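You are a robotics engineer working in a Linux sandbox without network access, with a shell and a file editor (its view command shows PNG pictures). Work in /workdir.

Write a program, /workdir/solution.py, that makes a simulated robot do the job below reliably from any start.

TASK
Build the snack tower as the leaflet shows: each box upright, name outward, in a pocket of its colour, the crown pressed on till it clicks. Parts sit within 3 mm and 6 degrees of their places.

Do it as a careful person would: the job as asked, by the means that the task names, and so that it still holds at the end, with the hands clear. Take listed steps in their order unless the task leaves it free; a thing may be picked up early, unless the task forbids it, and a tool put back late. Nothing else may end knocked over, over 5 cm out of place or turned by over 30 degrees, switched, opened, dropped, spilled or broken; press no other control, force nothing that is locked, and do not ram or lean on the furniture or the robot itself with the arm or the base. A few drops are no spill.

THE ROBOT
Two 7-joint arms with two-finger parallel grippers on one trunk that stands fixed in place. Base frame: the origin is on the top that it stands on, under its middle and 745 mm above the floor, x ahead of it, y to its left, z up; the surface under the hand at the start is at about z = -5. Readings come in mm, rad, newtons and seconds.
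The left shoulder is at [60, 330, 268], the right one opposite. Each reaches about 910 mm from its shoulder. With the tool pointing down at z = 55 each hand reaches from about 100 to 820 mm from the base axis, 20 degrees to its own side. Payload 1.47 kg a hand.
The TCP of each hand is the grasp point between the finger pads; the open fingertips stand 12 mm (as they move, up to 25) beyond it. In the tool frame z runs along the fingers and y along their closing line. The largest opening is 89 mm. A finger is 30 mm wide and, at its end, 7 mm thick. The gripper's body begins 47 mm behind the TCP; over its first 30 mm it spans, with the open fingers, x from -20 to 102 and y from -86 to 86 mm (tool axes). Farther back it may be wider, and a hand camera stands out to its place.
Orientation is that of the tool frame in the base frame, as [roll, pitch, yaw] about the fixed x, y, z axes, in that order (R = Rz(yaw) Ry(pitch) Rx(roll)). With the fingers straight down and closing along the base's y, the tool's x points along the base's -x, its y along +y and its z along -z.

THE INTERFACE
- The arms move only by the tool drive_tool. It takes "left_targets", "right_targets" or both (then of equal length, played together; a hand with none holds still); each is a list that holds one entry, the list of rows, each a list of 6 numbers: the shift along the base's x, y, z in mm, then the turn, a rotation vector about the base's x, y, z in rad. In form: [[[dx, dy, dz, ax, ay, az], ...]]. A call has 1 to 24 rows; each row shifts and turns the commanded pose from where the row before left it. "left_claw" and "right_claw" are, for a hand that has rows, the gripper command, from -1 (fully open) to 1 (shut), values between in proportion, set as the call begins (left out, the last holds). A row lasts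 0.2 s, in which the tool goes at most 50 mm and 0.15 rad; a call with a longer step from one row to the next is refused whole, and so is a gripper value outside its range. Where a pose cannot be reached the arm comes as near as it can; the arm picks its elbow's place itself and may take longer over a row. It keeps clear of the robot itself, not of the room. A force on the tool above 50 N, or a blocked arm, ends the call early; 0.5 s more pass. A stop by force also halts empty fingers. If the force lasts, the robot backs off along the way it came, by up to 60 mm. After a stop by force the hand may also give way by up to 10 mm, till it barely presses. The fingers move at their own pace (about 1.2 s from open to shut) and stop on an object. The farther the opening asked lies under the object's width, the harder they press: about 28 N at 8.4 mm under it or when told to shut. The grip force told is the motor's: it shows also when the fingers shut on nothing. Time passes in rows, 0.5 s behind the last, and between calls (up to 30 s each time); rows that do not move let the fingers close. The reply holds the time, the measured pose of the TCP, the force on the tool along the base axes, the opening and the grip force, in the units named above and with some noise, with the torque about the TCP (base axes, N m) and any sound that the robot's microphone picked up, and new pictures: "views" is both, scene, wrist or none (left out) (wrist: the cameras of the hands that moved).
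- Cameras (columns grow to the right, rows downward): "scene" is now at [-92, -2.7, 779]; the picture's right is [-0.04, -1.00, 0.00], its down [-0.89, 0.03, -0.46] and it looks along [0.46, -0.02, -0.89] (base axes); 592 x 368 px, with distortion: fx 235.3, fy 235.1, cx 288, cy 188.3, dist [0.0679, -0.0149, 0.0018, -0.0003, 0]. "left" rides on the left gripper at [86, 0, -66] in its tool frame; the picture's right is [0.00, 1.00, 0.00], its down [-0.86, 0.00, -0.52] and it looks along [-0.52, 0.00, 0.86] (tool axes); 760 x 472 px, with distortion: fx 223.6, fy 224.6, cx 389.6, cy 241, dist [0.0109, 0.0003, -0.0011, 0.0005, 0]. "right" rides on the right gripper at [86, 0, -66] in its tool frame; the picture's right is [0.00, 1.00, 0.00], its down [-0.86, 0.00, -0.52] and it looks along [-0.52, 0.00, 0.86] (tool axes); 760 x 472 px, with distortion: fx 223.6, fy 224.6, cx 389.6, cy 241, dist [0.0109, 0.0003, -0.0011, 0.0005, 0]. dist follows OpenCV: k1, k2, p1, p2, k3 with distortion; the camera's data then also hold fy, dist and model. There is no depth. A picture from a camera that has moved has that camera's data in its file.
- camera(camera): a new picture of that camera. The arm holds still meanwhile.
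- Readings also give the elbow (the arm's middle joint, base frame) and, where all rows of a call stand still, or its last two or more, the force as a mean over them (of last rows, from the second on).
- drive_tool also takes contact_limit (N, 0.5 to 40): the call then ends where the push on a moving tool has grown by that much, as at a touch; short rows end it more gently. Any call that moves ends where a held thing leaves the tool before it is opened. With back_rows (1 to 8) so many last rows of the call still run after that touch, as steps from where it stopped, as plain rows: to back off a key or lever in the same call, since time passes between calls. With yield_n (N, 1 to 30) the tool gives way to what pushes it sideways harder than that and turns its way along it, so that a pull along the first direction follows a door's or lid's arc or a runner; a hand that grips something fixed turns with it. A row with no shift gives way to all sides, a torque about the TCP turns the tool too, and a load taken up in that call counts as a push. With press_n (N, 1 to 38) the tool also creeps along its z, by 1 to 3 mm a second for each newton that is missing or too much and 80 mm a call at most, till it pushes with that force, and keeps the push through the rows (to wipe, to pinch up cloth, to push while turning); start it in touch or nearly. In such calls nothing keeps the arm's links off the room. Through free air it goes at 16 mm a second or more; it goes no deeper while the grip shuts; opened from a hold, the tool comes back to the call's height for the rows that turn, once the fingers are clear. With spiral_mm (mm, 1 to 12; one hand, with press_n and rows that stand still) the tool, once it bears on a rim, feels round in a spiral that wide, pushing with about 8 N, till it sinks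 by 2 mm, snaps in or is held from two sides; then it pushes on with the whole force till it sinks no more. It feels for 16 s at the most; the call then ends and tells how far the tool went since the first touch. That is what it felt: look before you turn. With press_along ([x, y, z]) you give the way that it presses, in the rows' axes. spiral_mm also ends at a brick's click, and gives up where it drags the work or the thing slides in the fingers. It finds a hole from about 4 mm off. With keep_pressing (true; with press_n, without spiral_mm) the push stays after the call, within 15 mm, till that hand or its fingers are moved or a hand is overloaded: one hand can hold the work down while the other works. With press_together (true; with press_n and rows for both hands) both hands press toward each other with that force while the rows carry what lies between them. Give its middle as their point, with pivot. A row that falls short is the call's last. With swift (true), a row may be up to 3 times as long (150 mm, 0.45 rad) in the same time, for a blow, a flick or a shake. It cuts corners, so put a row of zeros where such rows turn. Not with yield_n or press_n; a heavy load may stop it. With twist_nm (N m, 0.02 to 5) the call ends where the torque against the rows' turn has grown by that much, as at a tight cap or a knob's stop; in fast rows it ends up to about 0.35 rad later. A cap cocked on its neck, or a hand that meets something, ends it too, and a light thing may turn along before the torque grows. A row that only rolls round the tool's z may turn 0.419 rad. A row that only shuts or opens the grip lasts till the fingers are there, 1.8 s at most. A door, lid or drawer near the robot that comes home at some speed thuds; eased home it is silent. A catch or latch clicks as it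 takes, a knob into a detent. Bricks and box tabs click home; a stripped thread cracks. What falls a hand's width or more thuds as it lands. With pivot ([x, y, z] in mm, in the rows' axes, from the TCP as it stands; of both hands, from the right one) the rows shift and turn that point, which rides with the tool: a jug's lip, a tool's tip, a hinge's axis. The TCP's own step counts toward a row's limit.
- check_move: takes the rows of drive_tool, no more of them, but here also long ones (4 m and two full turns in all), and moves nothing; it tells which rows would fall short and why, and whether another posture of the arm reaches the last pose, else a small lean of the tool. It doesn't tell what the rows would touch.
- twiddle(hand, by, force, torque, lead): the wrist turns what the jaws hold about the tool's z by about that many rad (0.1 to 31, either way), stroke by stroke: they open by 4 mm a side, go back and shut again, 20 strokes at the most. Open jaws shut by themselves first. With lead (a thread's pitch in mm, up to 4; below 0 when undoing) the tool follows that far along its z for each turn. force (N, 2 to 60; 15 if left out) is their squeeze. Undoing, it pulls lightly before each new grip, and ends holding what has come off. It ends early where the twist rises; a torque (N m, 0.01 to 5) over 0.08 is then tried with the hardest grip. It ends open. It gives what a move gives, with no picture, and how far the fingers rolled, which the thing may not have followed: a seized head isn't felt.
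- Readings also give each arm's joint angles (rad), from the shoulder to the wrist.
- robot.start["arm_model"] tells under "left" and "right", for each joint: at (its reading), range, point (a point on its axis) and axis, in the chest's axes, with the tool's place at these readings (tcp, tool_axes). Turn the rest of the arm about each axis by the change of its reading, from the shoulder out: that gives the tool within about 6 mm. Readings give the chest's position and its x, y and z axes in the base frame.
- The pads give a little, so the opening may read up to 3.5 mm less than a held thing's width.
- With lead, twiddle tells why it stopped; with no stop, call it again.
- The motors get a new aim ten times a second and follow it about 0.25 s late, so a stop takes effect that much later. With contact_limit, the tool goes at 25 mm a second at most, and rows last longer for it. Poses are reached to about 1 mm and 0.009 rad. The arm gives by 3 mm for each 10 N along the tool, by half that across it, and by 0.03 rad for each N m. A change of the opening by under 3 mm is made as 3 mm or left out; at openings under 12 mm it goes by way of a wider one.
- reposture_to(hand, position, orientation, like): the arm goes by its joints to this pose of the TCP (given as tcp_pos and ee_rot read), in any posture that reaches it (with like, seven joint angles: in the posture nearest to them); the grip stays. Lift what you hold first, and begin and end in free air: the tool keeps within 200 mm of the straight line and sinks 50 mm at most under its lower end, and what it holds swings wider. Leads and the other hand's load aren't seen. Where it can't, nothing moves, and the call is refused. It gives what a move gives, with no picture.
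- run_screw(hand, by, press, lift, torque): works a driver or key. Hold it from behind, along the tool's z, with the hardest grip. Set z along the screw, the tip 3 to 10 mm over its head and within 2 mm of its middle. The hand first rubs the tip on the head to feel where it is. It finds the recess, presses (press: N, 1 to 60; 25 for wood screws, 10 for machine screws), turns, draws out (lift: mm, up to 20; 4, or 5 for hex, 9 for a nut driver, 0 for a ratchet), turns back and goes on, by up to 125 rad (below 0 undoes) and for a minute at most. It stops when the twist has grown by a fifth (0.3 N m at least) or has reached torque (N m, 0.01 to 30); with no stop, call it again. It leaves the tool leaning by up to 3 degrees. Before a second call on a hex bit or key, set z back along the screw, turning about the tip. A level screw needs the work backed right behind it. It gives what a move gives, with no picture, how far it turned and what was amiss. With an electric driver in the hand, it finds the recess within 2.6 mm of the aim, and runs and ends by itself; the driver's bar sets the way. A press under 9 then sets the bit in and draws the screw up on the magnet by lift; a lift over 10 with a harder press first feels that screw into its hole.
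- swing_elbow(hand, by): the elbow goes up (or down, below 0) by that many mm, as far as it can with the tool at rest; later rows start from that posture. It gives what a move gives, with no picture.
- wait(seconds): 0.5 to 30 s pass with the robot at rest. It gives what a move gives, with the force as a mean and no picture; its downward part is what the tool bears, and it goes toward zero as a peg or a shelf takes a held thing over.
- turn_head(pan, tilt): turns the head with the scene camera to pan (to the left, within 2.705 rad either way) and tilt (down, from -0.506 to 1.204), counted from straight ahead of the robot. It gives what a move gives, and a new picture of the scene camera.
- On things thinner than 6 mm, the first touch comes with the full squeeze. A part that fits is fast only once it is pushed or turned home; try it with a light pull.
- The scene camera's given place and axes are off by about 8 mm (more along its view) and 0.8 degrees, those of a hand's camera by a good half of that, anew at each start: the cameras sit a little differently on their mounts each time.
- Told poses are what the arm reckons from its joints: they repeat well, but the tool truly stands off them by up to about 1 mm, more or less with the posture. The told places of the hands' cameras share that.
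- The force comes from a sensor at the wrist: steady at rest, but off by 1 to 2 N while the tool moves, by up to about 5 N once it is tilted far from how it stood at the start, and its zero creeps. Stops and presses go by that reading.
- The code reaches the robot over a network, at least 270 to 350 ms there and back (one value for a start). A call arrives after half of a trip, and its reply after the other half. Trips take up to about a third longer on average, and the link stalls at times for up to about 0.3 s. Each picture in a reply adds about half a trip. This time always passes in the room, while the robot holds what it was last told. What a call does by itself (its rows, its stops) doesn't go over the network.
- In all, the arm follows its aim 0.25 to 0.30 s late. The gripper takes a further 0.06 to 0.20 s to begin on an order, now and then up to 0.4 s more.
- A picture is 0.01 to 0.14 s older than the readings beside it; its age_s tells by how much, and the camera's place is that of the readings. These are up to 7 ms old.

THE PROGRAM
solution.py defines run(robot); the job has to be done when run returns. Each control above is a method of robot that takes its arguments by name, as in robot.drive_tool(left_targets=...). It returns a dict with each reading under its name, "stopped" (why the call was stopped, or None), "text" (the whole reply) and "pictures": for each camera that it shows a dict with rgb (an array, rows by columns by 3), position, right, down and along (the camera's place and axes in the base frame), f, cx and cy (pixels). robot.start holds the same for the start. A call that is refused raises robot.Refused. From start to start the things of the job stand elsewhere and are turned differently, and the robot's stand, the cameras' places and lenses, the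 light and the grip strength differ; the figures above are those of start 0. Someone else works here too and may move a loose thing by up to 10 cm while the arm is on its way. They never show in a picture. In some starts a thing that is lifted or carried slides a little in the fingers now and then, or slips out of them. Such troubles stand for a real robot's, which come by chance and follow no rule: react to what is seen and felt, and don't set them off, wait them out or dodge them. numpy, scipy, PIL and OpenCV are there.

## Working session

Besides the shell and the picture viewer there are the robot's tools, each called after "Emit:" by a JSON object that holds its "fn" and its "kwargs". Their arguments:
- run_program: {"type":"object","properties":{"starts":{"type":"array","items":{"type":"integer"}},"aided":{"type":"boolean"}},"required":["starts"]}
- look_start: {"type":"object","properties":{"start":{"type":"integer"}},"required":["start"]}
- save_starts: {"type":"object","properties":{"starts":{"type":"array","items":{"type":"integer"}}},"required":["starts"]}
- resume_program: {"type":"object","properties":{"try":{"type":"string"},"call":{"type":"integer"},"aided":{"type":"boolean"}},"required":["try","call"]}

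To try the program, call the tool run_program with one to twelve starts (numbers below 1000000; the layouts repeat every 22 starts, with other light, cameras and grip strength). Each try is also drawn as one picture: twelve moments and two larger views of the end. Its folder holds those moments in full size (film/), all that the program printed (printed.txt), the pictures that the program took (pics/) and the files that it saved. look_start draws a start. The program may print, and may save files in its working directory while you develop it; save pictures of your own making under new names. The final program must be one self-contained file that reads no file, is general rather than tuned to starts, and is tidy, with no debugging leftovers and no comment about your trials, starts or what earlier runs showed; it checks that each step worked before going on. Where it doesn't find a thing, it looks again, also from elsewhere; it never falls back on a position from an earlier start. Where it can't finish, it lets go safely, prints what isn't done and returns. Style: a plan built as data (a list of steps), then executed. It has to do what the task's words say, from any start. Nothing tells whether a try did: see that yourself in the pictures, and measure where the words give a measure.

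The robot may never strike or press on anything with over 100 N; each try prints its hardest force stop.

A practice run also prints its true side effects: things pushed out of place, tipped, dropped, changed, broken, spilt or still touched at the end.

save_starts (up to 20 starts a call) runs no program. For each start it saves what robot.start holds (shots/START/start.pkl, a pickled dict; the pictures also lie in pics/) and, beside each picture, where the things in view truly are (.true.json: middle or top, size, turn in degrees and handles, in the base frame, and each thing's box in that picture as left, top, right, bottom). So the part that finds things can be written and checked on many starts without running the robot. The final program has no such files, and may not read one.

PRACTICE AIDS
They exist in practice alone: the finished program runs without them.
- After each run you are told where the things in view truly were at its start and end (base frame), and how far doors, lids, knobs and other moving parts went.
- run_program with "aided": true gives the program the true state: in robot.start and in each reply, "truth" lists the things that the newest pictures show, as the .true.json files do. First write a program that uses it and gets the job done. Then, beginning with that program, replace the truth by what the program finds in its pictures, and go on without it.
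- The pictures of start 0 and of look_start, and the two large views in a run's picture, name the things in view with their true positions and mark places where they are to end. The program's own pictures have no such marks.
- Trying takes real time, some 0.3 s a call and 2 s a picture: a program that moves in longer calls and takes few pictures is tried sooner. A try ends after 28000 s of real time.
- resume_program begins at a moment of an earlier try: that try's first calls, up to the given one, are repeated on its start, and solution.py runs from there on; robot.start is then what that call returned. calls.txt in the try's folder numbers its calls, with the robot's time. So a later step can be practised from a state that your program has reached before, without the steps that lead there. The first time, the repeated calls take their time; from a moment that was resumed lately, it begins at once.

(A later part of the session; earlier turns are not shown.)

Emit:
{"fn": "run_program", "kwargs": {"starts": [78,79,80,81,82,83,84,85,86,87,95,108], "aided": true}}

```text
start 78: the program ran to its end; ended at 1383 s after 644 calls; force stops 0; side effects: none; picture: runs/034_start78/film.png
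truly, at the start (base frame, mm): tower base middle [296.0, -307.0, 13.0], turned -87.0 degrees; tower drum middle [484.0, -147.0, 45.0], turned -22.0 degrees; upper tier middle [506.0, -460.0, 38.0], turned -88.0 degrees; wafer snack box middle [458.0, -337.0, 35.0], turned -178.0 degrees; cracker snack box middle [168.0, -172.0, 35.0], turned -2.0 degrees; wafer snack box middle [146.0, -245.0, 35.0], turned 11.0 degrees; cracker snack box middle [432.0, 102.0, 35.0], turned 173.0 degrees; wafer snack box middle [256.0, -56.0, 35.0], turned -13.0 degrees; cracker snack box middle [513.0, -288.0, 35.0], turned -115.0 degrees; wafer snack box middle [357.0, -62.0, 35.0], turned 99.0 degrees; cracker snack box middle [95.0, -36.0, 35.0], turned -138.0 degrees; coconut snack box middle [291.0, 22.0, 28.0], turned -146.0 degrees; coconut snack box middle [95.0, -198.0, 28.0], turned 116.0 degrees; coconut snack box middle [360.0, -133.0, 28.0], turned 104.0 degrees; coconut snack box middle [301.0, -130.0, 28.0], turned 177.0 degrees; large ribbon hoop middle [286.0, -516.0, 16.0], turned 87.0 degrees
truly, at the end (base frame, mm): tower base middle [297.0, -307.0, 13.0], turned -87.0 degrees; tower drum middle [297.0, -307.0, 59.0], turned 3.0 degrees; upper tier middle [297.0, -307.0, 131.0], turned 92.0 degrees; wafer snack box middle [365.0, -303.0, 49.0], turned 93.0 degrees; cracker snack box middle [246.0, -262.0, 49.0], turned -131.0 degrees; wafer snack box middle [229.0, -311.0, 49.0], turned -87.0 degrees; cracker snack box middle [342.0, -257.0, 49.0], turned 138.0 degrees; wafer snack box middle [300.0, -375.0, 49.0], turned 3.0 degrees; cracker snack box middle [348.0, -353.0, 49.0], turned 48.0 degrees; wafer snack box middle [293.0, -239.0, 49.0], turned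 -177.0 degrees; cracker snack box middle [251.0, -357.0, 49.0], turned -42.0 degrees; coconut snack box middle [334.0, -305.0, 126.0], turned 92.0 degrees; coconut snack box middle [260.0, -308.0, 126.0], turned -88.0 degrees; coconut snack box middle [295.0, -270.0, 126.0], turned -178.0 degrees; coconut snack box middle [299.0, -344.0, 126.0], turned 2.0 degrees; large ribbon hoop middle [297.0, -301.0, 46.0], turned -177.0 degrees
fit drum: the drum slipped out of the hand x1 | fit purple box: the purple box does not go down x1
The tower is built.
END real 1540 cpu 143 sim 1383 calls 643 pics 165

start 79: the program ran to its end; ended at 1011 s after 419 calls; force stops 0; side effects: none; picture: runs/034_start79/film.png
truly, at the start (base frame, mm): tower base middle [342.0, -83.0, 15.0], turned -92.0 degrees; tower drum middle [423.0, 197.0, 47.0], turned -21.0 degrees; upper tier middle [475.0, -290.0, 41.0], turned -89.0 degrees; wafer snack box middle [534.0, -88.0, 37.0], turned -72.0 degrees; cracker snack box middle [314.0, 208.0, 37.0], turned -10.0 degrees; wafer snack box middle [210.0, -28.0, 37.0], turned 65.0 degrees; cracker snack box middle [526.0, 108.0, 37.0], turned -176.0 degrees; wafer snack box middle [96.0, 128.0, 37.0], turned 170.0 degrees; cracker snack box middle [260.0, 105.0, 37.0], turned -160.0 degrees; wafer snack box middle [344.0, 93.0, 37.0], turned 25.0 degrees; cracker snack box middle [195.0, 151.0, 37.0], turned -79.0 degrees; coconut snack box middle [233.0, 212.0, 31.0], turned -17.0 degrees; coconut snack box middle [402.0, 88.0, 31.0], turned 117.0 degrees; coconut snack box middle [439.0, 271.0, 31.0], turned -70.0 degrees; coconut snack box middle [551.0, 247.0, 31.0], turned 114.0 degrees; large ribbon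 hoop middle [248.0, -325.0, 19.0], turned -79.0 degrees
truly, at the end (base frame, mm): tower base middle [343.0, -83.0, 15.0], turned -92.0 degrees; tower drum middle [343.0, -83.0, 61.0], turned 90.0 degrees; upper tier middle [475.0, -290.0, 41.0], turned -89.0 degrees; wafer snack box middle [344.0, -15.0, 51.0], turned 178.0 degrees; cracker snack box middle [293.0, -129.0, 51.0], turned -47.0 degrees; wafer snack box middle [341.0, -151.0, 51.0], turned -2.0 degrees; cracker snack box middle [296.0, -33.0, 51.0], turned -137.0 degrees; wafer snack box middle [411.0, -85.0, 51.0], turned 88.0 degrees; cracker snack box middle [390.0, -132.0, 51.0], turned 43.0 degrees; wafer snack box middle [274.0, -81.0, 51.0], turned -92.0 degrees; cracker snack box middle [392.0, -37.0, 51.0], turned 133.0 degrees; coconut snack box middle [233.0, 212.0, 31.0], turned -17.0 degrees; coconut snack box middle [402.0, 88.0, 31.0], turned 117.0 degrees; coconut snack box middle [439.0, 271.0, 31.0], turned -70.0 degrees; coconut snack box middle [551.0, 247.0, 31.0], turned 114.0 degrees; large ribbon hoop middle [248.0, -325.0, 19.0], turned -79.0 degrees
fit yellow box: the yellow box slipped out of the hand x1 | fit large hoop: the large hoop stands otherwise than it did x20
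Not done: fit large hoop, centre large hoop, fit tier, fit p
END real 1194 cpu 221 sim 1010 calls 419 pics 104

start 80: the program ran to its end; ended at 1199 s after 550 calls; force stops 0; side effects: none; picture: runs/034_start80/film.png
truly, at the start (base frame, mm): tower base middle [298.0, -273.0, 11.0], turned -100.0 degrees; tower drum middle [422.0, 49.0, 43.0], turned 113.0 degrees; upper tier middle [439.0, -486.0, 36.0], turned -96.0 degrees; wafer snack box middle [463.0, -234.0, 33.0], turned -100.0 degrees; cracker snack box middle [303.0, -129.0, 33.0], turned -25.0 degrees; wafer snack box middle [340.0, -44.0, 33.0], turned -123.0 degrees; cracker snack box middle [79.0, -184.0, 33.0], turned 67.0 degrees; wafer snack box middle [117.0, 43.0, 33.0], turned 60.0 degrees; cracker snack box middle [243.0, 82.0, 33.0], turned -11.0 degrees; wafer snack box middle [171.0, 124.0, 33.0], turned -11.0 degrees; cracker snack box middle [146.0, -64.0, 33.0], turned 122.0 degrees; coconut snack box middle [210.0, 29.0, 26.0], turned 158.0 degrees; coconut snack box middle [165.0, -152.0, 26.0], turned -84.0 degrees; coconut snack box middle [346.0, 78.0, 26.0], turned 8.0 degrees; coconut snack box middle [397.0, -110.0, 26.0], turned 6.0 degrees; large ribbon hoop middle [211.0, -523.0, 14.0], turned -121.0 degrees
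truly, at the end (base frame, mm): tower base middle [298.0, -273.0, 11.0], turned -100.0 degrees; tower drum middle [298.0, -273.0, 57.0], turned -10.0 degrees; upper tier middle [299.0, -273.0, 129.0], turned -10.0 degrees; wafer snack box middle [365.0, -285.0, 47.0], turned 80.0 degrees; cracker snack box middle [338.0, -329.0, 47.0], turned 35.0 degrees; wafer snack box middle [309.0, -206.0, 47.0], turned 170.0 degrees; cracker snack box middle [259.0, -217.0, 47.0], turned -145.0 degrees; wafer snack box middle [231.0, -262.0, 47.0], turned -100.0 degrees; cracker snack box middle [243.0, -313.0, 47.0], turned -55.0 degrees; wafer snack box middle [287.0, -341.0, 47.0], turned -10.0 degrees; cracker snack box middle [354.0, -234.0, 47.0], turned 126.0 degrees; coconut snack box middle [334.0, -280.0, 124.0], turned 80.0 degrees; coconut snack box middle [305.0, -237.0, 124.0], turned 170.0 degrees; coconut snack box middle [263.0, -266.0, 124.0], turned -100.0 degrees; coconut snack box middle [293.0, -309.0, 124.0], turned -11.0 degrees; large ribbon hoop middle [298.0, -280.0, 44.0], turned -10.0 degrees
fit yellow box: the yellow box slipped out of the hand x1
The tower is built.
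END real 1355 cpu 108 sim 1198 calls 550 pics 146

start 81: the program ran to its end; ended at 1177 s after 558 calls; force stops 0; side effects: none; picture: runs/034_start81/film.png
truly, at the start (base frame, mm): tower base middle [344.0, -186.0, 13.0], turned -78.0 degrees; tower drum middle [513.0, -40.0, 46.0], turned -72.0 degrees; upper tier middle [535.0, -346.0, 39.0], turned -84.0 degrees; wafer snack box middle [416.0, -320.0, 36.0], turned 163.0 degrees; cracker snack box middle [441.0, 190.0, 36.0], turned 119.0 degrees; wafer snack box middle [324.0, -12.0, 36.0], turned 122.0 degrees; cracker snack box middle [282.0, 82.0, 36.0], turned 68.0 degrees; wafer snack box middle [537.0, -119.0, 36.0], turned 7.0 degrees; cracker snack box middle [91.0, 84.0, 36.0], turned -15.0 degrees; wafer snack box middle [489.0, -194.0, 36.0], turned -171.0 degrees; cracker snack box middle [560.0, -193.0, 36.0], turned 54.0 degrees; coconut snack box middle [330.0, 126.0, 29.0], turned -62.0 degrees; coconut snack box middle [144.0, -59.0, 29.0], turned 135.0 degrees; coconut snack box middle [403.0, 53.0, 29.0], turned -134.0 degrees; coconut snack box middle [412.0, -33.0, 29.0], turned 157.0 degrees; large ribbon hoop middle [245.0, -428.0, 17.0], turned 94.0 degrees
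truly, at the end (base frame, mm): tower base middle [344.0, -186.0, 13.0], turned -78.0 degrees; tower drum middle [344.0, -185.0, 60.0], turned -78.0 degrees; upper tier middle [344.0, -185.0, 132.0], turned 101.0 degrees; wafer snack box middle [411.0, -171.0, 50.0], turned 102.0 degrees; cracker snack box middle [401.0, -223.0, 50.0], turned 56.0 degrees; wafer snack box middle [358.0, -253.0, 50.0], turned 12.0 degrees; cracker snack box middle [306.0, -243.0, 50.0], turned -34.0 degrees; wafer snack box middle [330.0, -118.0, 50.0], turned -168.0 degrees; cracker snack box middle [382.0, -128.0, 50.0], turned 147.0 degrees; wafer snack box middle [277.0, -199.0, 50.0], turned -78.0 degrees; cracker snack box middle [287.0, -148.0, 50.0], turned -124.0 degrees; coconut snack box middle [380.0, -178.0, 127.0], turned 101.0 degrees; coconut snack box middle [338.0, -149.0, 127.0], turned -169.0 degrees; coconut snack box middle [352.0, -221.0, 127.0], turned 11.0 degrees; coconut snack box middle [308.0, -192.0, 127.0], turned -79.0 degrees; large ribbon hoop middle [339.0, -186.0, 47.0], turned -78.0 degrees
fit tier: a part is no longer where it was x1 | fit small hoop: the small hoop stands otherwise than it did x1
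The tower is built.
END real 1370 cpu 102 sim 1176 calls 558 pics 149

start 82: the program ran to its end; ended at 1221 s after 574 calls; force stops 0; side effects: none; picture: runs/034_start82/film.png
truly, at the start (base frame, mm): tower base middle [298.0, -111.0, 13.0], turned -87.0 degrees; tower drum middle [443.0, 14.0, 46.0], turned -81.0 degrees; upper tier middle [475.0, -284.0, 39.0], turned -82.0 degrees; wafer snack box middle [77.0, -85.0, 35.0], turned -16.0 degrees; cracker snack box middle [366.0, 248.0, 35.0], turned 96.0 degrees; wafer snack box middle [262.0, 161.0, 35.0], turned 70.0 degrees; cracker snack box middle [429.0, 142.0, 35.0], turned 84.0 degrees; wafer snack box middle [436.0, 205.0, 35.0], turned -148.0 degrees; cracker snack box middle [262.0, 88.0, 35.0], turned 110.0 degrees; wafer snack box middle [467.0, -153.0, 35.0], turned -16.0 degrees; cracker snack box middle [203.0, 88.0, 35.0], turned 168.0 degrees; coconut snack box middle [298.0, 243.0, 29.0], turned 110.0 degrees; coconut snack box middle [358.0, 52.0, 29.0], turned -55.0 degrees; coconut snack box middle [161.0, -155.0, 29.0], turned -16.0 degrees; coconut snack box middle [606.0, 191.0, 29.0], turned -9.0 degrees; large ribbon hoop middle [289.0, -331.0, 17.0], turned -83.0 degrees
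truly, at the end (base frame, mm): tower base middle [298.0, -111.0, 13.0], turned -87.0 degrees; tower drum middle [298.0, -110.0, 60.0], turned -177.0 degrees; upper tier middle [298.0, -110.0, 132.0], turned -176.0 degrees; wafer snack box middle [294.0, -43.0, 49.0], turned -177.0 degrees; cracker snack box middle [349.0, -155.0, 49.0], turned 48.0 degrees; wafer snack box middle [365.0, -106.0, 49.0], turned 94.0 degrees; cracker snack box middle [252.0, -162.0, 49.0], turned -41.0 degrees; wafer snack box middle [302.0, -178.0, 49.0], turned 3.0 degrees; cracker snack box middle [247.0, -66.0, 49.0], turned -132.0 degrees; wafer snack box middle [230.0, -115.0, 49.0], turned -86.0 degrees; cracker snack box middle [343.0, -60.0, 49.0], turned 138.0 degrees; coconut snack box middle [262.0, -112.0, 127.0], turned -86.0 degrees; coconut snack box middle [302.0, -146.0, 127.0], turned 4.0 degrees; coconut snack box middle [335.0, -107.0, 127.0], turned 94.0 degrees; coconut snack box middle [296.0, -74.0, 127.0], turned -176.0 degrees; large ribbon hoop middle [294.0, -111.0, 47.0], turned -87.0 degrees
The tower is built.
END real 1362 cpu 97 sim 1220 calls 574 pics 145

start 83: the program ran to its end; ended at 1153 s after 535 calls; force stops 0; side effects: none; picture: runs/034_start83/film.png
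truly, at the start (base frame, mm): tower base middle [318.0, -302.0, 6.0], turned 107.0 degrees; tower drum middle [496.0, -271.0, 39.0], turned 2.0 degrees; upper tier middle [573.0, -414.0, 32.0], turned -75.0 degrees; wafer snack box middle [477.0, -145.0, 28.0], turned -121.0 degrees; cracker snack box middle [416.0, -84.0, 28.0], turned -89.0 degrees; wafer snack box middle [286.0, -16.0, 28.0], turned -51.0 degrees; cracker snack box middle [91.0, 75.0, 28.0], turned 171.0 degrees; wafer snack box middle [242.0, 36.0, 28.0], turned 44.0 degrees; cracker snack box middle [470.0, -44.0, 28.0], turned 67.0 degrees; wafer snack box middle [68.0, -103.0, 28.0], turned -122.0 degrees; cracker snack box middle [531.0, -196.0, 28.0], turned 19.0 degrees; coconut snack box middle [142.0, -187.0, 22.0], turned -103.0 degrees; coconut snack box middle [262.0, -108.0, 22.0], turned 80.0 degrees; coconut snack box middle [543.0, -121.0, 22.0], turned -139.0 degrees; coconut snack box middle [329.0, -121.0, 22.0], turned -90.0 degrees; large ribbon hoop middle [405.0, -530.0, 10.0], turned -78.0 degrees
truly, at the end (base frame, mm): tower base middle [319.0, -302.0, 6.0], turned 107.0 degrees; tower drum middle [319.0, -302.0, 53.0], turned 107.0 degrees; upper tier middle [319.0, -302.0, 125.0], turned 17.0 degrees; wafer snack box middle [384.0, -283.0, 42.0], turned 107.0 degrees; cracker snack box middle [259.0, -271.0, 42.0], turned -118.0 degrees; wafer snack box middle [339.0, -367.0, 42.0], turned 17.0 degrees; cracker snack box middle [286.0, -363.0, 42.0], turned -28.0 degrees; wafer snack box middle [299.0, -238.0, 42.0], turned -163.0 degrees; cracker snack box middle [379.0, -334.0, 42.0], turned 62.0 degrees; wafer snack box middle [254.0, -322.0, 42.0], turned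 -73.0 degrees; cracker snack box middle [351.0, -243.0, 42.0], turned 151.0 degrees; coconut snack box middle [309.0, -267.0, 120.0], turned -163.0 degrees; coconut snack box middle [284.0, -313.0, 120.0], turned -73.0 degrees; coconut snack box middle [354.0, -292.0, 120.0], turned 107.0 degrees; coconut snack box middle [330.0, -338.0, 120.0], turned 17.0 degrees; large ribbon hoop middle [316.0, -297.0, 40.0], turned -164.0 degrees
fit small hoop: the small hoop stands otherwise than it did x1
The tower is built.
END real 1276 cpu 88 sim 1153 calls 535 pics 140

start 84: the program ran to its end; ended at 1383 s after 624 calls; force stops 0; side effects: none; picture: runs/034_start84/film.png
truly, at the start (base frame, mm): tower base middle [242.0, -159.0, 15.0], turned -105.0 degrees; tower drum middle [453.0, -59.0, 48.0], turned 99.0 degrees; upper tier middle [423.0, -369.0, 41.0], turned -102.0 degrees; wafer snack box middle [255.0, 166.0, 38.0], turned -128.0 degrees; cracker snack box middle [365.0, 211.0, 38.0], turned -149.0 degrees; wafer snack box middle [293.0, 12.0, 38.0], turned 157.0 degrees; cracker snack box middle [478.0, 201.0, 38.0], turned 97.0 degrees; wafer snack box middle [396.0, 66.0, 38.0], turned 64.0 degrees; cracker snack box middle [473.0, -132.0, 38.0], turned 172.0 degrees; wafer snack box middle [109.0, 19.0, 38.0], turned -173.0 degrees; cracker snack box middle [353.0, 115.0, 38.0], turned 100.0 degrees; coconut snack box middle [211.0, 35.0, 31.0], turned 115.0 degrees; coconut snack box middle [239.0, 111.0, 31.0], turned 172.0 degrees; coconut snack box middle [492.0, 114.0, 31.0], turned -4.0 degrees; coconut snack box middle [170.0, -14.0, 31.0], turned -12.0 degrees; large ribbon hoop middle [239.0, -375.0, 19.0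], turned -99.0 degrees
truly, at the end (base frame, mm): tower base middle [242.0, -159.0, 15.0], turned -105.0 degrees; tower drum middle [242.0, -159.0, 62.0], turned -15.0 degrees; upper tier middle [242.0, -160.0, 134.0], turned -16.0 degrees; wafer snack box middle [308.0, -176.0, 52.0], turned 75.0 degrees; cracker snack box middle [208.0, -100.0, 52.0], turned -151.0 degrees; wafer snack box middle [176.0, -141.0, 52.0], turned -105.0 degrees; cracker snack box middle [301.0, -125.0, 52.0], turned 121.0 degrees; wafer snack box middle [259.0, -94.0, 52.0], turned 165.0 degrees; cracker snack box middle [276.0, -218.0, 52.0], turned 30.0 degrees; wafer snack box middle [224.0, -225.0, 52.0], turned -15.0 degrees; cracker snack box middle [183.0, -193.0, 52.0], turned -61.0 degrees; coconut snack box middle [278.0, -169.0, 129.0], turned 75.0 degrees; coconut snack box middle [253.0, -125.0, 129.0], turned 164.0 degrees; coconut snack box middle [233.0, -195.0, 129.0], turned -16.0 degrees; coconut snack box middle [207.0, -150.0, 129.0], turned -106.0 degrees; large ribbon hoop middle [237.0, -159.0, 49.0], turned -106.0 degrees
fit drum: a part is no longer where it was x1 | fit small hoop: the small hoop slipped out of the hand x1
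The tower is built.
END real 1517 cpu 121 sim 1382 calls 624 pics 161

start 85: the program ran to its end; ended at 1518 s after 698 calls; force stops 0; side effects: none; picture: runs/034_start85/film.png
truly, at the start (base frame, mm): tower base middle [335.0, -1.0, 6.0], turned -82.0 degrees; tower drum middle [504.0, 128.0, 39.0], turned 3.0 degrees; upper tier middle [522.0, -189.0, 32.0], turned -87.0 degrees; wafer snack box middle [136.0, 71.0, 29.0], turned 82.0 degrees; cracker snack box middle [381.0, 166.0, 29.0], turned -104.0 degrees; wafer snack box middle [225.0, 225.0, 29.0], turned -100.0 degrees; cracker snack box middle [85.0, 148.0, 29.0], turned 20.0 degrees; wafer snack box middle [410.0, 295.0, 29.0], turned 171.0 degrees; cracker snack box middle [169.0, -48.0, 29.0], turned -78.0 degrees; wafer snack box middle [257.0, 144.0, 29.0], turned 137.0 degrees; cracker snack box middle [305.0, 319.0, 29.0], turned -3.0 degrees; coconut snack box middle [237.0, 301.0, 22.0], turned 106.0 degrees; coconut snack box middle [426.0, 366.0, 22.0], turned 131.0 degrees; coconut snack box middle [524.0, 22.0, 22.0], turned -127.0 degrees; coconut snack box middle [279.0, 219.0, 22.0], turned 54.0 degrees; large ribbon hoop middle [304.0, -245.0, 10.0], turned -86.0 degrees
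truly, at the end (base frame, mm): tower base middle [334.0, -4.0, 6.0], turned -81.0 degrees; tower drum middle [335.0, -4.0, 53.0], turned -172.0 degrees; upper tier middle [335.0, -4.0, 125.0], turned -172.0 degrees; wafer snack box middle [267.0, -15.0, 43.0], turned -81.0 degrees; cracker snack box middle [390.0, -43.0, 43.0], turned 54.0 degrees; wafer snack box middle [323.0, 64.0, 43.0], turned -171.0 degrees; cracker snack box middle [375.0, 51.0, 43.0], turned 144.0 degrees; wafer snack box middle [344.0, -71.0, 43.0], turned 9.0 degrees; cracker snack box middle [294.0, -59.0, 43.0], turned -36.0 degrees; wafer snack box middle [401.0, 7.0, 43.0], turned 99.0 degrees; cracker snack box middle [280.0, 37.0, 43.0], turned -126.0 degrees; coconut snack box middle [330.0, 32.0, 120.0], turned -172.0 degrees; coconut snack box middle [340.0, -40.0, 120.0], turned 8.0 degrees; coconut snack box middle [299.0, -10.0, 120.0], turned -82.0 degrees; coconut snack box middle [372.0, 1.0, 120.0], turned 98.0 degrees; large ribbon hoop middle [329.0, -5.0, 40.0], turned -82.0 degrees
fit yellow box: the yellow box slipped out of the hand x1 | fit large hoop: a part is no longer where it was x1 | fit purple box: the purple box slipped out of the hand x1
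The tower is built.
END real 1677 cpu 147 sim 1518 calls 698 pics 177

start 86: the program ran to its end; ended at 1244 s after 570 calls; force stops 0; side effects: none; picture: runs/034_start86/film.png
truly, at the start (base frame, mm): tower base middle [285.0, 70.0, 13.0], turned -78.0 degrees; tower drum middle [445.0, 207.0, 46.0], turned -144.0 degrees; upper tier middle [494.0, -120.0, 39.0], turned -78.0 degrees; wafer snack box middle [120.0, -22.0, 36.0], turned 59.0 degrees; cracker snack box middle [182.0, 259.0, 36.0], turned -35.0 degrees; wafer snack box middle [200.0, 319.0, 36.0], turned 9.0 degrees; cracker snack box middle [-10.0, 227.0, 36.0], turned -164.0 degrees; wafer snack box middle [439.0, 8.0, 36.0], turned -179.0 degrees; cracker snack box middle [469.0, 113.0, 36.0], turned -72.0 degrees; wafer snack box middle [91.0, 54.0, 36.0], turned 4.0 degrees; cracker snack box middle [337.0, 273.0, 36.0], turned -91.0 degrees; coconut snack box middle [41.0, 188.0, 29.0], turned 143.0 degrees; coconut snack box middle [156.0, 187.0, 29.0], turned 17.0 degrees; coconut snack box middle [432.0, 61.0, 29.0], turned 117.0 degrees; large ribbon hoop middle [236.0, -186.0, 17.0], turned -16.0 degrees; small ribbon hoop middle [538.0, -258.0, 13.0], turned -74.0 degrees
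truly, at the end (base frame, mm): tower base middle [285.0, 70.0, 13.0], turned -78.0 degrees; tower drum middle [286.0, 70.0, 60.0], turned -78.0 degrees; upper tier middle [286.0, 69.0, 132.0], turned 102.0 degrees; wafer snack box middle [219.0, 56.0, 50.0], turned -78.0 degrees; cracker snack box middle [323.0, 127.0, 50.0], turned 147.0 degrees; wafer snack box middle [272.0, 136.0, 50.0], turned -168.0 degrees; cracker snack box middle [228.0, 107.0, 50.0], turned -123.0 degrees; wafer snack box middle [299.0, 3.0, 50.0], turned 12.0 degrees; cracker snack box middle [343.0, 33.0, 50.0], turned 57.0 degrees; wafer snack box middle [352.0, 84.0, 50.0], turned 102.0 degrees; cracker snack box middle [250.0, 13.0, 50.0], turned -33.0 degrees; coconut snack box middle [279.0, 105.0, 127.0], turned -168.0 degrees; coconut snack box middle [294.0, 33.0, 127.0], turned 12.0 degrees; coconut snack box middle [250.0, 61.0, 127.0], turned -78.0 degrees; coconut snack box middle [323.0, 77.0, 127.0], turned 102.0 degrees; large ribbon hoop middle [280.0, 69.0, 47.0], turned -77.0 degrees
fit drum: a part is no longer where it was x1
The tower is built.
END real 1394 cpu 108 sim 1243 calls 570 pics 149

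start 87: the program ran to its end; ended at 1383 s after 624 calls; force stops 0; side effects: none; picture: runs/034_start87/film.png
truly, at the start (base frame, mm): tower base middle [332.0, -25.0, 14.0], turned -83.0 degrees; tower drum middle [309.0, 151.0, 46.0], turned 61.0 degrees; upper tier middle [482.0, -203.0, 40.0], turned -79.0 degrees; wafer snack box middle [99.0, 12.0, 36.0], turned -5.0 degrees; cracker snack box middle [447.0, 149.0, 36.0], turned 178.0 degrees; wafer snack box middle [379.0, 321.0, 36.0], turned -100.0 degrees; cracker snack box middle [268.0, 234.0, 36.0], turned -86.0 degrees; wafer snack box middle [466.0, -10.0, 36.0], turned 118.0 degrees; cracker snack box middle [193.0, 30.0, 36.0], turned 102.0 degrees; wafer snack box middle [473.0, 73.0, 36.0], turned 98.0 degrees; cracker snack box middle [58.0, 134.0, 36.0], turned -166.0 degrees; coconut snack box middle [236.0, 152.0, 30.0], turned 106.0 degrees; coconut snack box middle [382.0, 259.0, 30.0], turned 27.0 degrees; coconut snack box middle [481.0, 342.0, 30.0], turned -63.0 degrees; coconut snack box middle [313.0, 353.0, 30.0], turned -5.0 degrees; large ribbon hoop middle [241.0, -278.0, 18.0], turned -141.0 degrees
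truly, at the end (base frame, mm): tower base middle [332.0, -25.0, 14.0], turned -83.0 degrees; tower drum middle [332.0, -25.0, 60.0], turned 7.0 degrees; upper tier middle [333.0, -25.0, 133.0], turned -83.0 degrees; wafer snack box middle [399.0, -17.0, 50.0], turned 97.0 degrees; cracker snack box middle [374.0, 29.0, 50.0], turned 142.0 degrees; wafer snack box middle [264.0, -33.0, 50.0], turned -83.0 degrees; cracker snack box middle [290.0, -78.0, 50.0], turned -38.0 degrees; wafer snack box middle [340.0, -93.0, 50.0], turned 7.0 degrees; cracker snack box middle [279.0, 18.0, 50.0], turned -128.0 degrees; wafer snack box middle [323.0, 43.0, 50.0], turned -173.0 degrees; cracker snack box middle [386.0, -67.0, 50.0], turned 52.0 degrees; coconut snack box middle [296.0, -30.0, 128.0], turned -83.0 degrees; coconut snack box middle [369.0, -20.0, 128.0], turned 97.0 degrees; coconut snack box middle [338.0, -61.0, 128.0], turned 7.0 degrees; coconut snack box middle [328.0, 11.0, 128.0], turned -173.0 degrees; large ribbon hoop middle [326.0, -23.0, 48.0], turned -83.0 degrees
fit yellow box: the yellow box slipped out of the hand x1
The tower is built.
END real 1552 cpu 161 sim 1383 calls 624 pics 161

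start 95: the program ran to its end; ended at 1241 s after 613 calls; force stops 0; side effects: none; picture: runs/034_start95/film.png
truly, at the start (base frame, mm): tower base middle [225.0, -392.0, 6.0], turned -102.0 degrees; tower drum middle [404.0, -271.0, 38.0], turned -134.0 degrees; upper tier middle [387.0, -548.0, 32.0], turned -108.0 degrees; wafer snack box middle [41.0, -250.0, 28.0], turned -172.0 degrees; cracker snack box middle [497.0, -58.0, 28.0], turned 51.0 degrees; wafer snack box middle [440.0, -161.0, 28.0], turned -116.0 degrees; cracker snack box middle [403.0, -355.0, 28.0], turned 83.0 degrees; wafer snack box middle [402.0, -437.0, 28.0], turned 43.0 degrees; cracker snack box middle [505.0, -125.0, 28.0], turned 86.0 degrees; wafer snack box middle [254.0, -74.0, 28.0], turned 170.0 degrees; cracker snack box middle [124.0, -235.0, 28.0], turned -60.0 degrees; coconut snack box middle [306.0, -270.0, 22.0], turned 173.0 degrees; coconut snack box middle [234.0, -228.0, 22.0], turned -103.0 degrees; coconut snack box middle [270.0, -126.0, 22.0], turned -131.0 degrees; coconut snack box middle [172.0, -102.0, 22.0], turned 82.0 degrees; small ribbon hoop middle [348.0, -720.0, 5.0], turned -74.0 degrees
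truly, at the end (base frame, mm): tower base middle [267.0, -407.0, 6.0], turned -101.0 degrees; upper tier middle [268.0, -407.0, 125.0], turned -12.0 degrees; wafer snack box middle [201.0, -394.0, 42.0], turned -101.0 degrees; cracker snack box middle [306.0, -464.0, 42.0], turned 34.0 degrees; wafer snack box middle [334.0, -421.0, 42.0], turned 79.0 degrees; cracker snack box middle [324.0, -369.0, 42.0], turned 124.0 degrees; wafer snack box middle [254.0, -474.0, 42.0], turned -11.0 degrees; cracker snack box middle [211.0, -445.0, 42.0], turned -56.0 degrees; wafer snack box middle [281.0, -340.0, 42.0], turned 169.0 degrees; cracker snack box middle [230.0, -351.0, 42.0], turned -146.0 degrees; coconut snack box middle [276.0, -372.0, 120.0], turned 168.0 degrees; coconut snack box middle [232.0, -399.0, 120.0], turned -102.0 degrees; coconut snack box middle [304.0, -415.0, 120.0], turned 78.0 degrees; coconut snack box middle [261.0, -443.0, 120.0], turned -12.0 degrees; large ribbon hoop middle [266.0, -414.0, 40.0], turned -11.0 degrees; small ribbon hoop middle [267.0, -412.0, 117.0], turned -10.0 degrees
The tower is built.
END real 1449 cpu 112 sim 1240 calls 613 pics 163

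start 108: the program ran to its end; ended at 1168 s after 557 calls; force stops 0; side effects: none; picture: runs/034_start108/film.png
truly, at the start (base frame, mm): tower base middle [285.0, 70.0, 10.0], turned -78.0 degrees; tower drum middle [446.0, 207.0, 42.0], turned -144.0 degrees; upper tier middle [494.0, -120.0, 36.0], turned -78.0 degrees; wafer snack box middle [120.0, -22.0, 32.0], turned 59.0 degrees; cracker snack box middle [182.0, 258.0, 32.0], turned -35.0 degrees; wafer snack box middle [200.0, 319.0, 32.0], turned 9.0 degrees; cracker snack box middle [-10.0, 227.0, 32.0], turned -164.0 degrees; wafer snack box middle [439.0, 8.0, 32.0], turned -179.0 degrees; cracker snack box middle [469.0, 113.0, 32.0], turned -72.0 degrees; wafer snack box middle [91.0, 54.0, 32.0], turned 4.0 degrees; cracker snack box middle [337.0, 273.0, 32.0], turned -91.0 degrees; coconut snack box middle [41.0, 188.0, 26.0], turned 143.0 degrees; coconut snack box middle [156.0, 186.0, 26.0], turned 17.0 degrees; coconut snack box middle [432.0, 61.0, 26.0], turned 117.0 degrees; large ribbon hoop middle [236.0, -186.0, 14.0], turned -16.0 degrees; small ribbon hoop middle [538.0, -258.0, 9.0], turned -74.0 degrees
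truly, at the end (base frame, mm): tower base middle [285.0, 70.0, 10.0], turned -78.0 degrees; tower drum middle [286.0, 70.0, 56.0], turned 102.0 degrees; upper tier middle [286.0, 70.0, 129.0], turned 102.0 degrees; wafer snack box middle [219.0, 55.0, 46.0], turned -78.0 degrees; cracker snack box middle [343.0, 34.0, 46.0], turned 57.0 degrees; wafer snack box middle [271.0, 136.0, 46.0], turned -168.0 degrees; cracker snack box middle [229.0, 106.0, 46.0], turned -123.0 degrees; wafer snack box middle [300.0, 4.0, 46.0], turned 13.0 degrees; cracker snack box middle [323.0, 127.0, 46.0], turned 147.0 degrees; wafer snack box middle [352.0, 85.0, 46.0], turned 102.0 degrees; cracker snack box middle [249.0, 12.0, 46.0], turned -33.0 degrees; coconut snack box middle [279.0, 105.0, 124.0], turned -168.0 degrees; coconut snack box middle [323.0, 78.0, 124.0], turned 102.0 degrees; coconut snack box middle [294.0, 34.0, 124.0], turned 12.0 degrees; coconut snack box middle [250.0, 62.0, 124.0], turned -78.0 degrees; large ribbon hoop middle [279.0, 67.0, 44.0], turned -79.0 degrees
The tower is built.
END real 1316 cpu 110 sim 1167 calls 556 pics 150
```

```bash
cd /workdir; sed -n '/STEP.*fit large hoop/,$p' runs/034_start79/trace.txt | cut -c1-150 | head -16; echo; grep -B70 -A6 "does not go down" runs/034_start78/trace.txt | grep -v "track tier" | cut -c1-140 | awk '/^MOVE/{n=0} {n++} n<14 || /!!/'
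```

```text
STEP call 289 t695 fit large hoop
MOVE call 289 t695 large hoop left RELAY c9 w4 g8 lean 0/0 [ 253.6 -324.9    0.5] [174.7  99.3  -2.3]
   track large hoop [74] OK m1.74 q1.09 s1.08 w3394 n225 [-0.3  0.5  0.1  0.   0.   0. ]
   track large hoop [75] OK m1.89 q1.25 s1.14 w4307 n200 [ 0.4 -0.2 -0.2  0.   0.  -5. ]
!! fit large hoop: the large hoop stands otherwise than it did
MOVE call 300 t726 large hoop left RELAY c10 w4 g8 lean 0/0 [ 253.9 -325.1    0.5] [174.7  99.3  -2.3]
   track large hoop [76] OK m1.73 q1.07 s1.09 w3702 n226 [-0.3 -0.   0.1 -0.   0.   5. ]
!! fit large hoop: the large hoop stands otherwise than it did
MOVE call 305 t738 large hoop left RELAY c9 w4 g8 lean 0/0 [ 253.6 -325.2    0.4] [174.7  99.3  -2.3]
   track large hoop [77] OK m1.74 q1.10 s1.08 w3486 n225 [ 0.1  0.1  0.1 -0.   0.  -1. ]
   track large hoop [78] OK m1.87 q1.23 s1.14 w4105 n201 [ 0.3 -0.1 -0.2  0.   0.  -5. ]
!! fit large hoop: the large hoop stands otherwise than it did
MOVE call 312 t753 large hoop left RELAY c10 w4 g8 lean 0/0 [ 254.  -325.     0.6] [174.7  99.3  -2.3]
   track large hoop [79] OK m1.71 q1.03 s1.09 w3387 n226 [-0.2 -0.1 -0.   0.  -0.   6. ]
!! fit large hoop: the large hoop stands otherwise than it did
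MOVE call 317 t766 large hoop left RELAY c9 w4 g8 lean 0/0 [ 253.7 -325.     0.6] [174.7  99.3  -2.3]

   track purple box [95] OK m1.88 q1.21 s1.15 w938 n36 [-0.3 -0.   0.4 -0.   0.7 -0. ]
   feel (1.2, 3) False [-0.5  0.5  0.2 -0.1  0.  -0.1] [ 0.3 -0.3  0.4]
   feel (2, 4) True [-0.1 -0.1  3.6 -0.1 -0.1 -0.1] [0.  0.  0.9]
   track purple box [96] OK m1.96 q1.25 s1.21 w1064 n90 [ 0.2  0.6 -0.6 -0.  -0.  -0.4]
MOVE call 366 t829 purple box right 180 c2 w42 g1 lean 0/0 [ 301.1 -129.8   -1.8] [ 298.6 -343.9   96.2]
   track purple box [97] OK m2.00 q1.27 s1.24 w1664 n101 [ 0.5 -0.1 -1.   0.  -0.  -0.2]
   track purple box [98] OK m1.97 q1.28 s1.20 w2117 n101 [-0.4 -0.1  0.5 -0.   0.   0.2]
   feel (5,) False [-0.1  0.8  0.4  0.   0.  -0. ] [-0.1  0.  -0.4]
   held gap 41.1 F 13.6 [-0.8  0.   0.6  0.   0.   0. ]
   track purple box [99] OK m1.88 q1.15 s1.20 w1781 n53 [ 0.3 -0.   0.4 -0.   0.5  0. ]
   feel (5,) False [ 0.3  0.2  0.4  0.2 -0.1 -0.2] [-0.1  0.1 -0.7]
   track purple box [100] OK m1.90 q1.16 s1.20 w1874 n53 [-0.   0.   0.4  0.   0.4 -0. ]
   feel (1.2, 3) False [ 0.4  0.3  0.6 -0.5 -0.1  0.5] [-0.2 -0.2 -0.6]
   feel (2, 4) True [0.6 0.1 4.6 0.1 0.1 0.1] [-0.9  0.   0.1]
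   track purple box [101] OK m1.71 q1.00 s1.10 w1552 n84 [ 0.5 -0.5 -0.6  0.  -0.   0.2]
MOVE call 391 t880 purple box right 270 c6 w42 g2 lean 0/0 [291.   22.4  -1.8] [ 333.6 -304.7   95.6]
   track purple box [102] OK m1.90 q1.08 s1.25 w1456 n101 [ 0.3 -0.  -0.9 -0.   0.  -0.1]
   track purple box [103] OK m1.96 q1.09 s1.31 w2175 n101 [ 0.4 -0.1  0.3  0.   0.  -0.1]
   feel (5,) False [ 0.6 -0.6 -0.6  0.2  0.2  0. ] [-0.7 -0.4 -1.1]
   held gap 41.1 F 15.1 [0.4 0.  0.1 0.  0.  0. ]
   track purple box [104] OK m1.17 q0.81 s0.69 w1601 n53 [ 6.9 -0.   0.1 -0.   9.6 -0. ]
   feel (5,) False [-0.3  0.4 -0.   0.2 -0.2  0.1] [-0.6  0.  -1. ]
   track purple box [105] OK m1.14 q0.65 s0.75 w1738 n53 [-0.4  0.   0.  -0.   0.1  0. ]
   feel (1.2, 3) True [ 0.2  0.5  8.9 -0.2  0.1 -0.3] [-0.3 -0.2 -0.3]
   track purple box [106] OK m1.31 q0.77 s0.85 w1614 n53 [ 0.1 -0.  -0.3 -0.  -0.5  0. ]
   feel (1.2, 3) True [ 0.1  0.2  9.1 -0.3  0.1  0.1] [-0.4 -0.4 -0.3]
   track purple box [107] OK m1.29 q0.79 s0.82 w1774 n53 [ 0.1 -0.  -0.4 -0.  -0.4 -0. ]
   feel (1.2, 3) True [-0.1  0.1  9.4  0.1  0.2  0.1] [-0.3 -0.3 -0.2]
!! fit purple box: the purple box does not go down
```

```bash
cd /workdir && wc -l src/* && cat src/05_plan.py
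```

```text
    19 src/00_head.py
    30 src/05_plan.py
    83 src/10_math.py
   287 src/20_shapes.py
   116 src/25_kinematics.py
   231 src/30_views.py
    56 src/35_calib.py
   105 src/37_colour.py
   133 src/40_kinds.py
    48 src/48_stereo.py
   408 src/50_scene.py
   329 src/60_planner.py
   159 src/70_arms.py
   412 src/80_builder.py
  2416 total


# ---------------------------------------------------------------- the job

# A seat lies at a radius and height from the part named by "on", at each of the turns (degrees)
# from the front of the part named by "facing"; the part "sighted_by" shows where that is.
Step = namedtuple("Step", "action part on facing sighted_by radius height turns",
                  defaults=(None,) * 6)
Seat = namedtuple("Seat", "step turned")
QUARTERS = (0, 90, 180, 270)
PLAN = [
    Step("survey", "table"),
    Step("stand", "base"),
    Step("fit", "drum", "base", "base", "base", 0, 14, QUARTERS),
    Step("fit", "yellow box", "base", "base", "base", 68, 14, QUARTERS),
    Step("fit", "green box", "base", "base", "base", 68, 14, (45, 135, 225, 315)),
    Step("inspect", "base"),
    Step("fit", "large hoop", "base", "base", "base", 0, 30, (0,)),
    Step("centre", "large hoop"),
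    Step("fit", "tier", "drum", "base", "base", 0, 79, QUARTERS),
    Step("fit", "purple box", "tier", "tier", "tier", 37, 5.7, QUARTERS),
    Step("inspect", "tier"),
    Step("fit", "small hoop", "tier", "base", "tier", 0, 19.5, (0,)),
    Step("centre", "small hoop"),
    Step("fit", "crown", "tier", "base", "tier", 0, 72, QUARTERS),
    Step("press", "crown"),
    Step("fit", "topper", "crown", "base", "crown", 0, 14, (0,)),
    Step("centre", "topper"),
    Step("inspect", "crown"),
]
```

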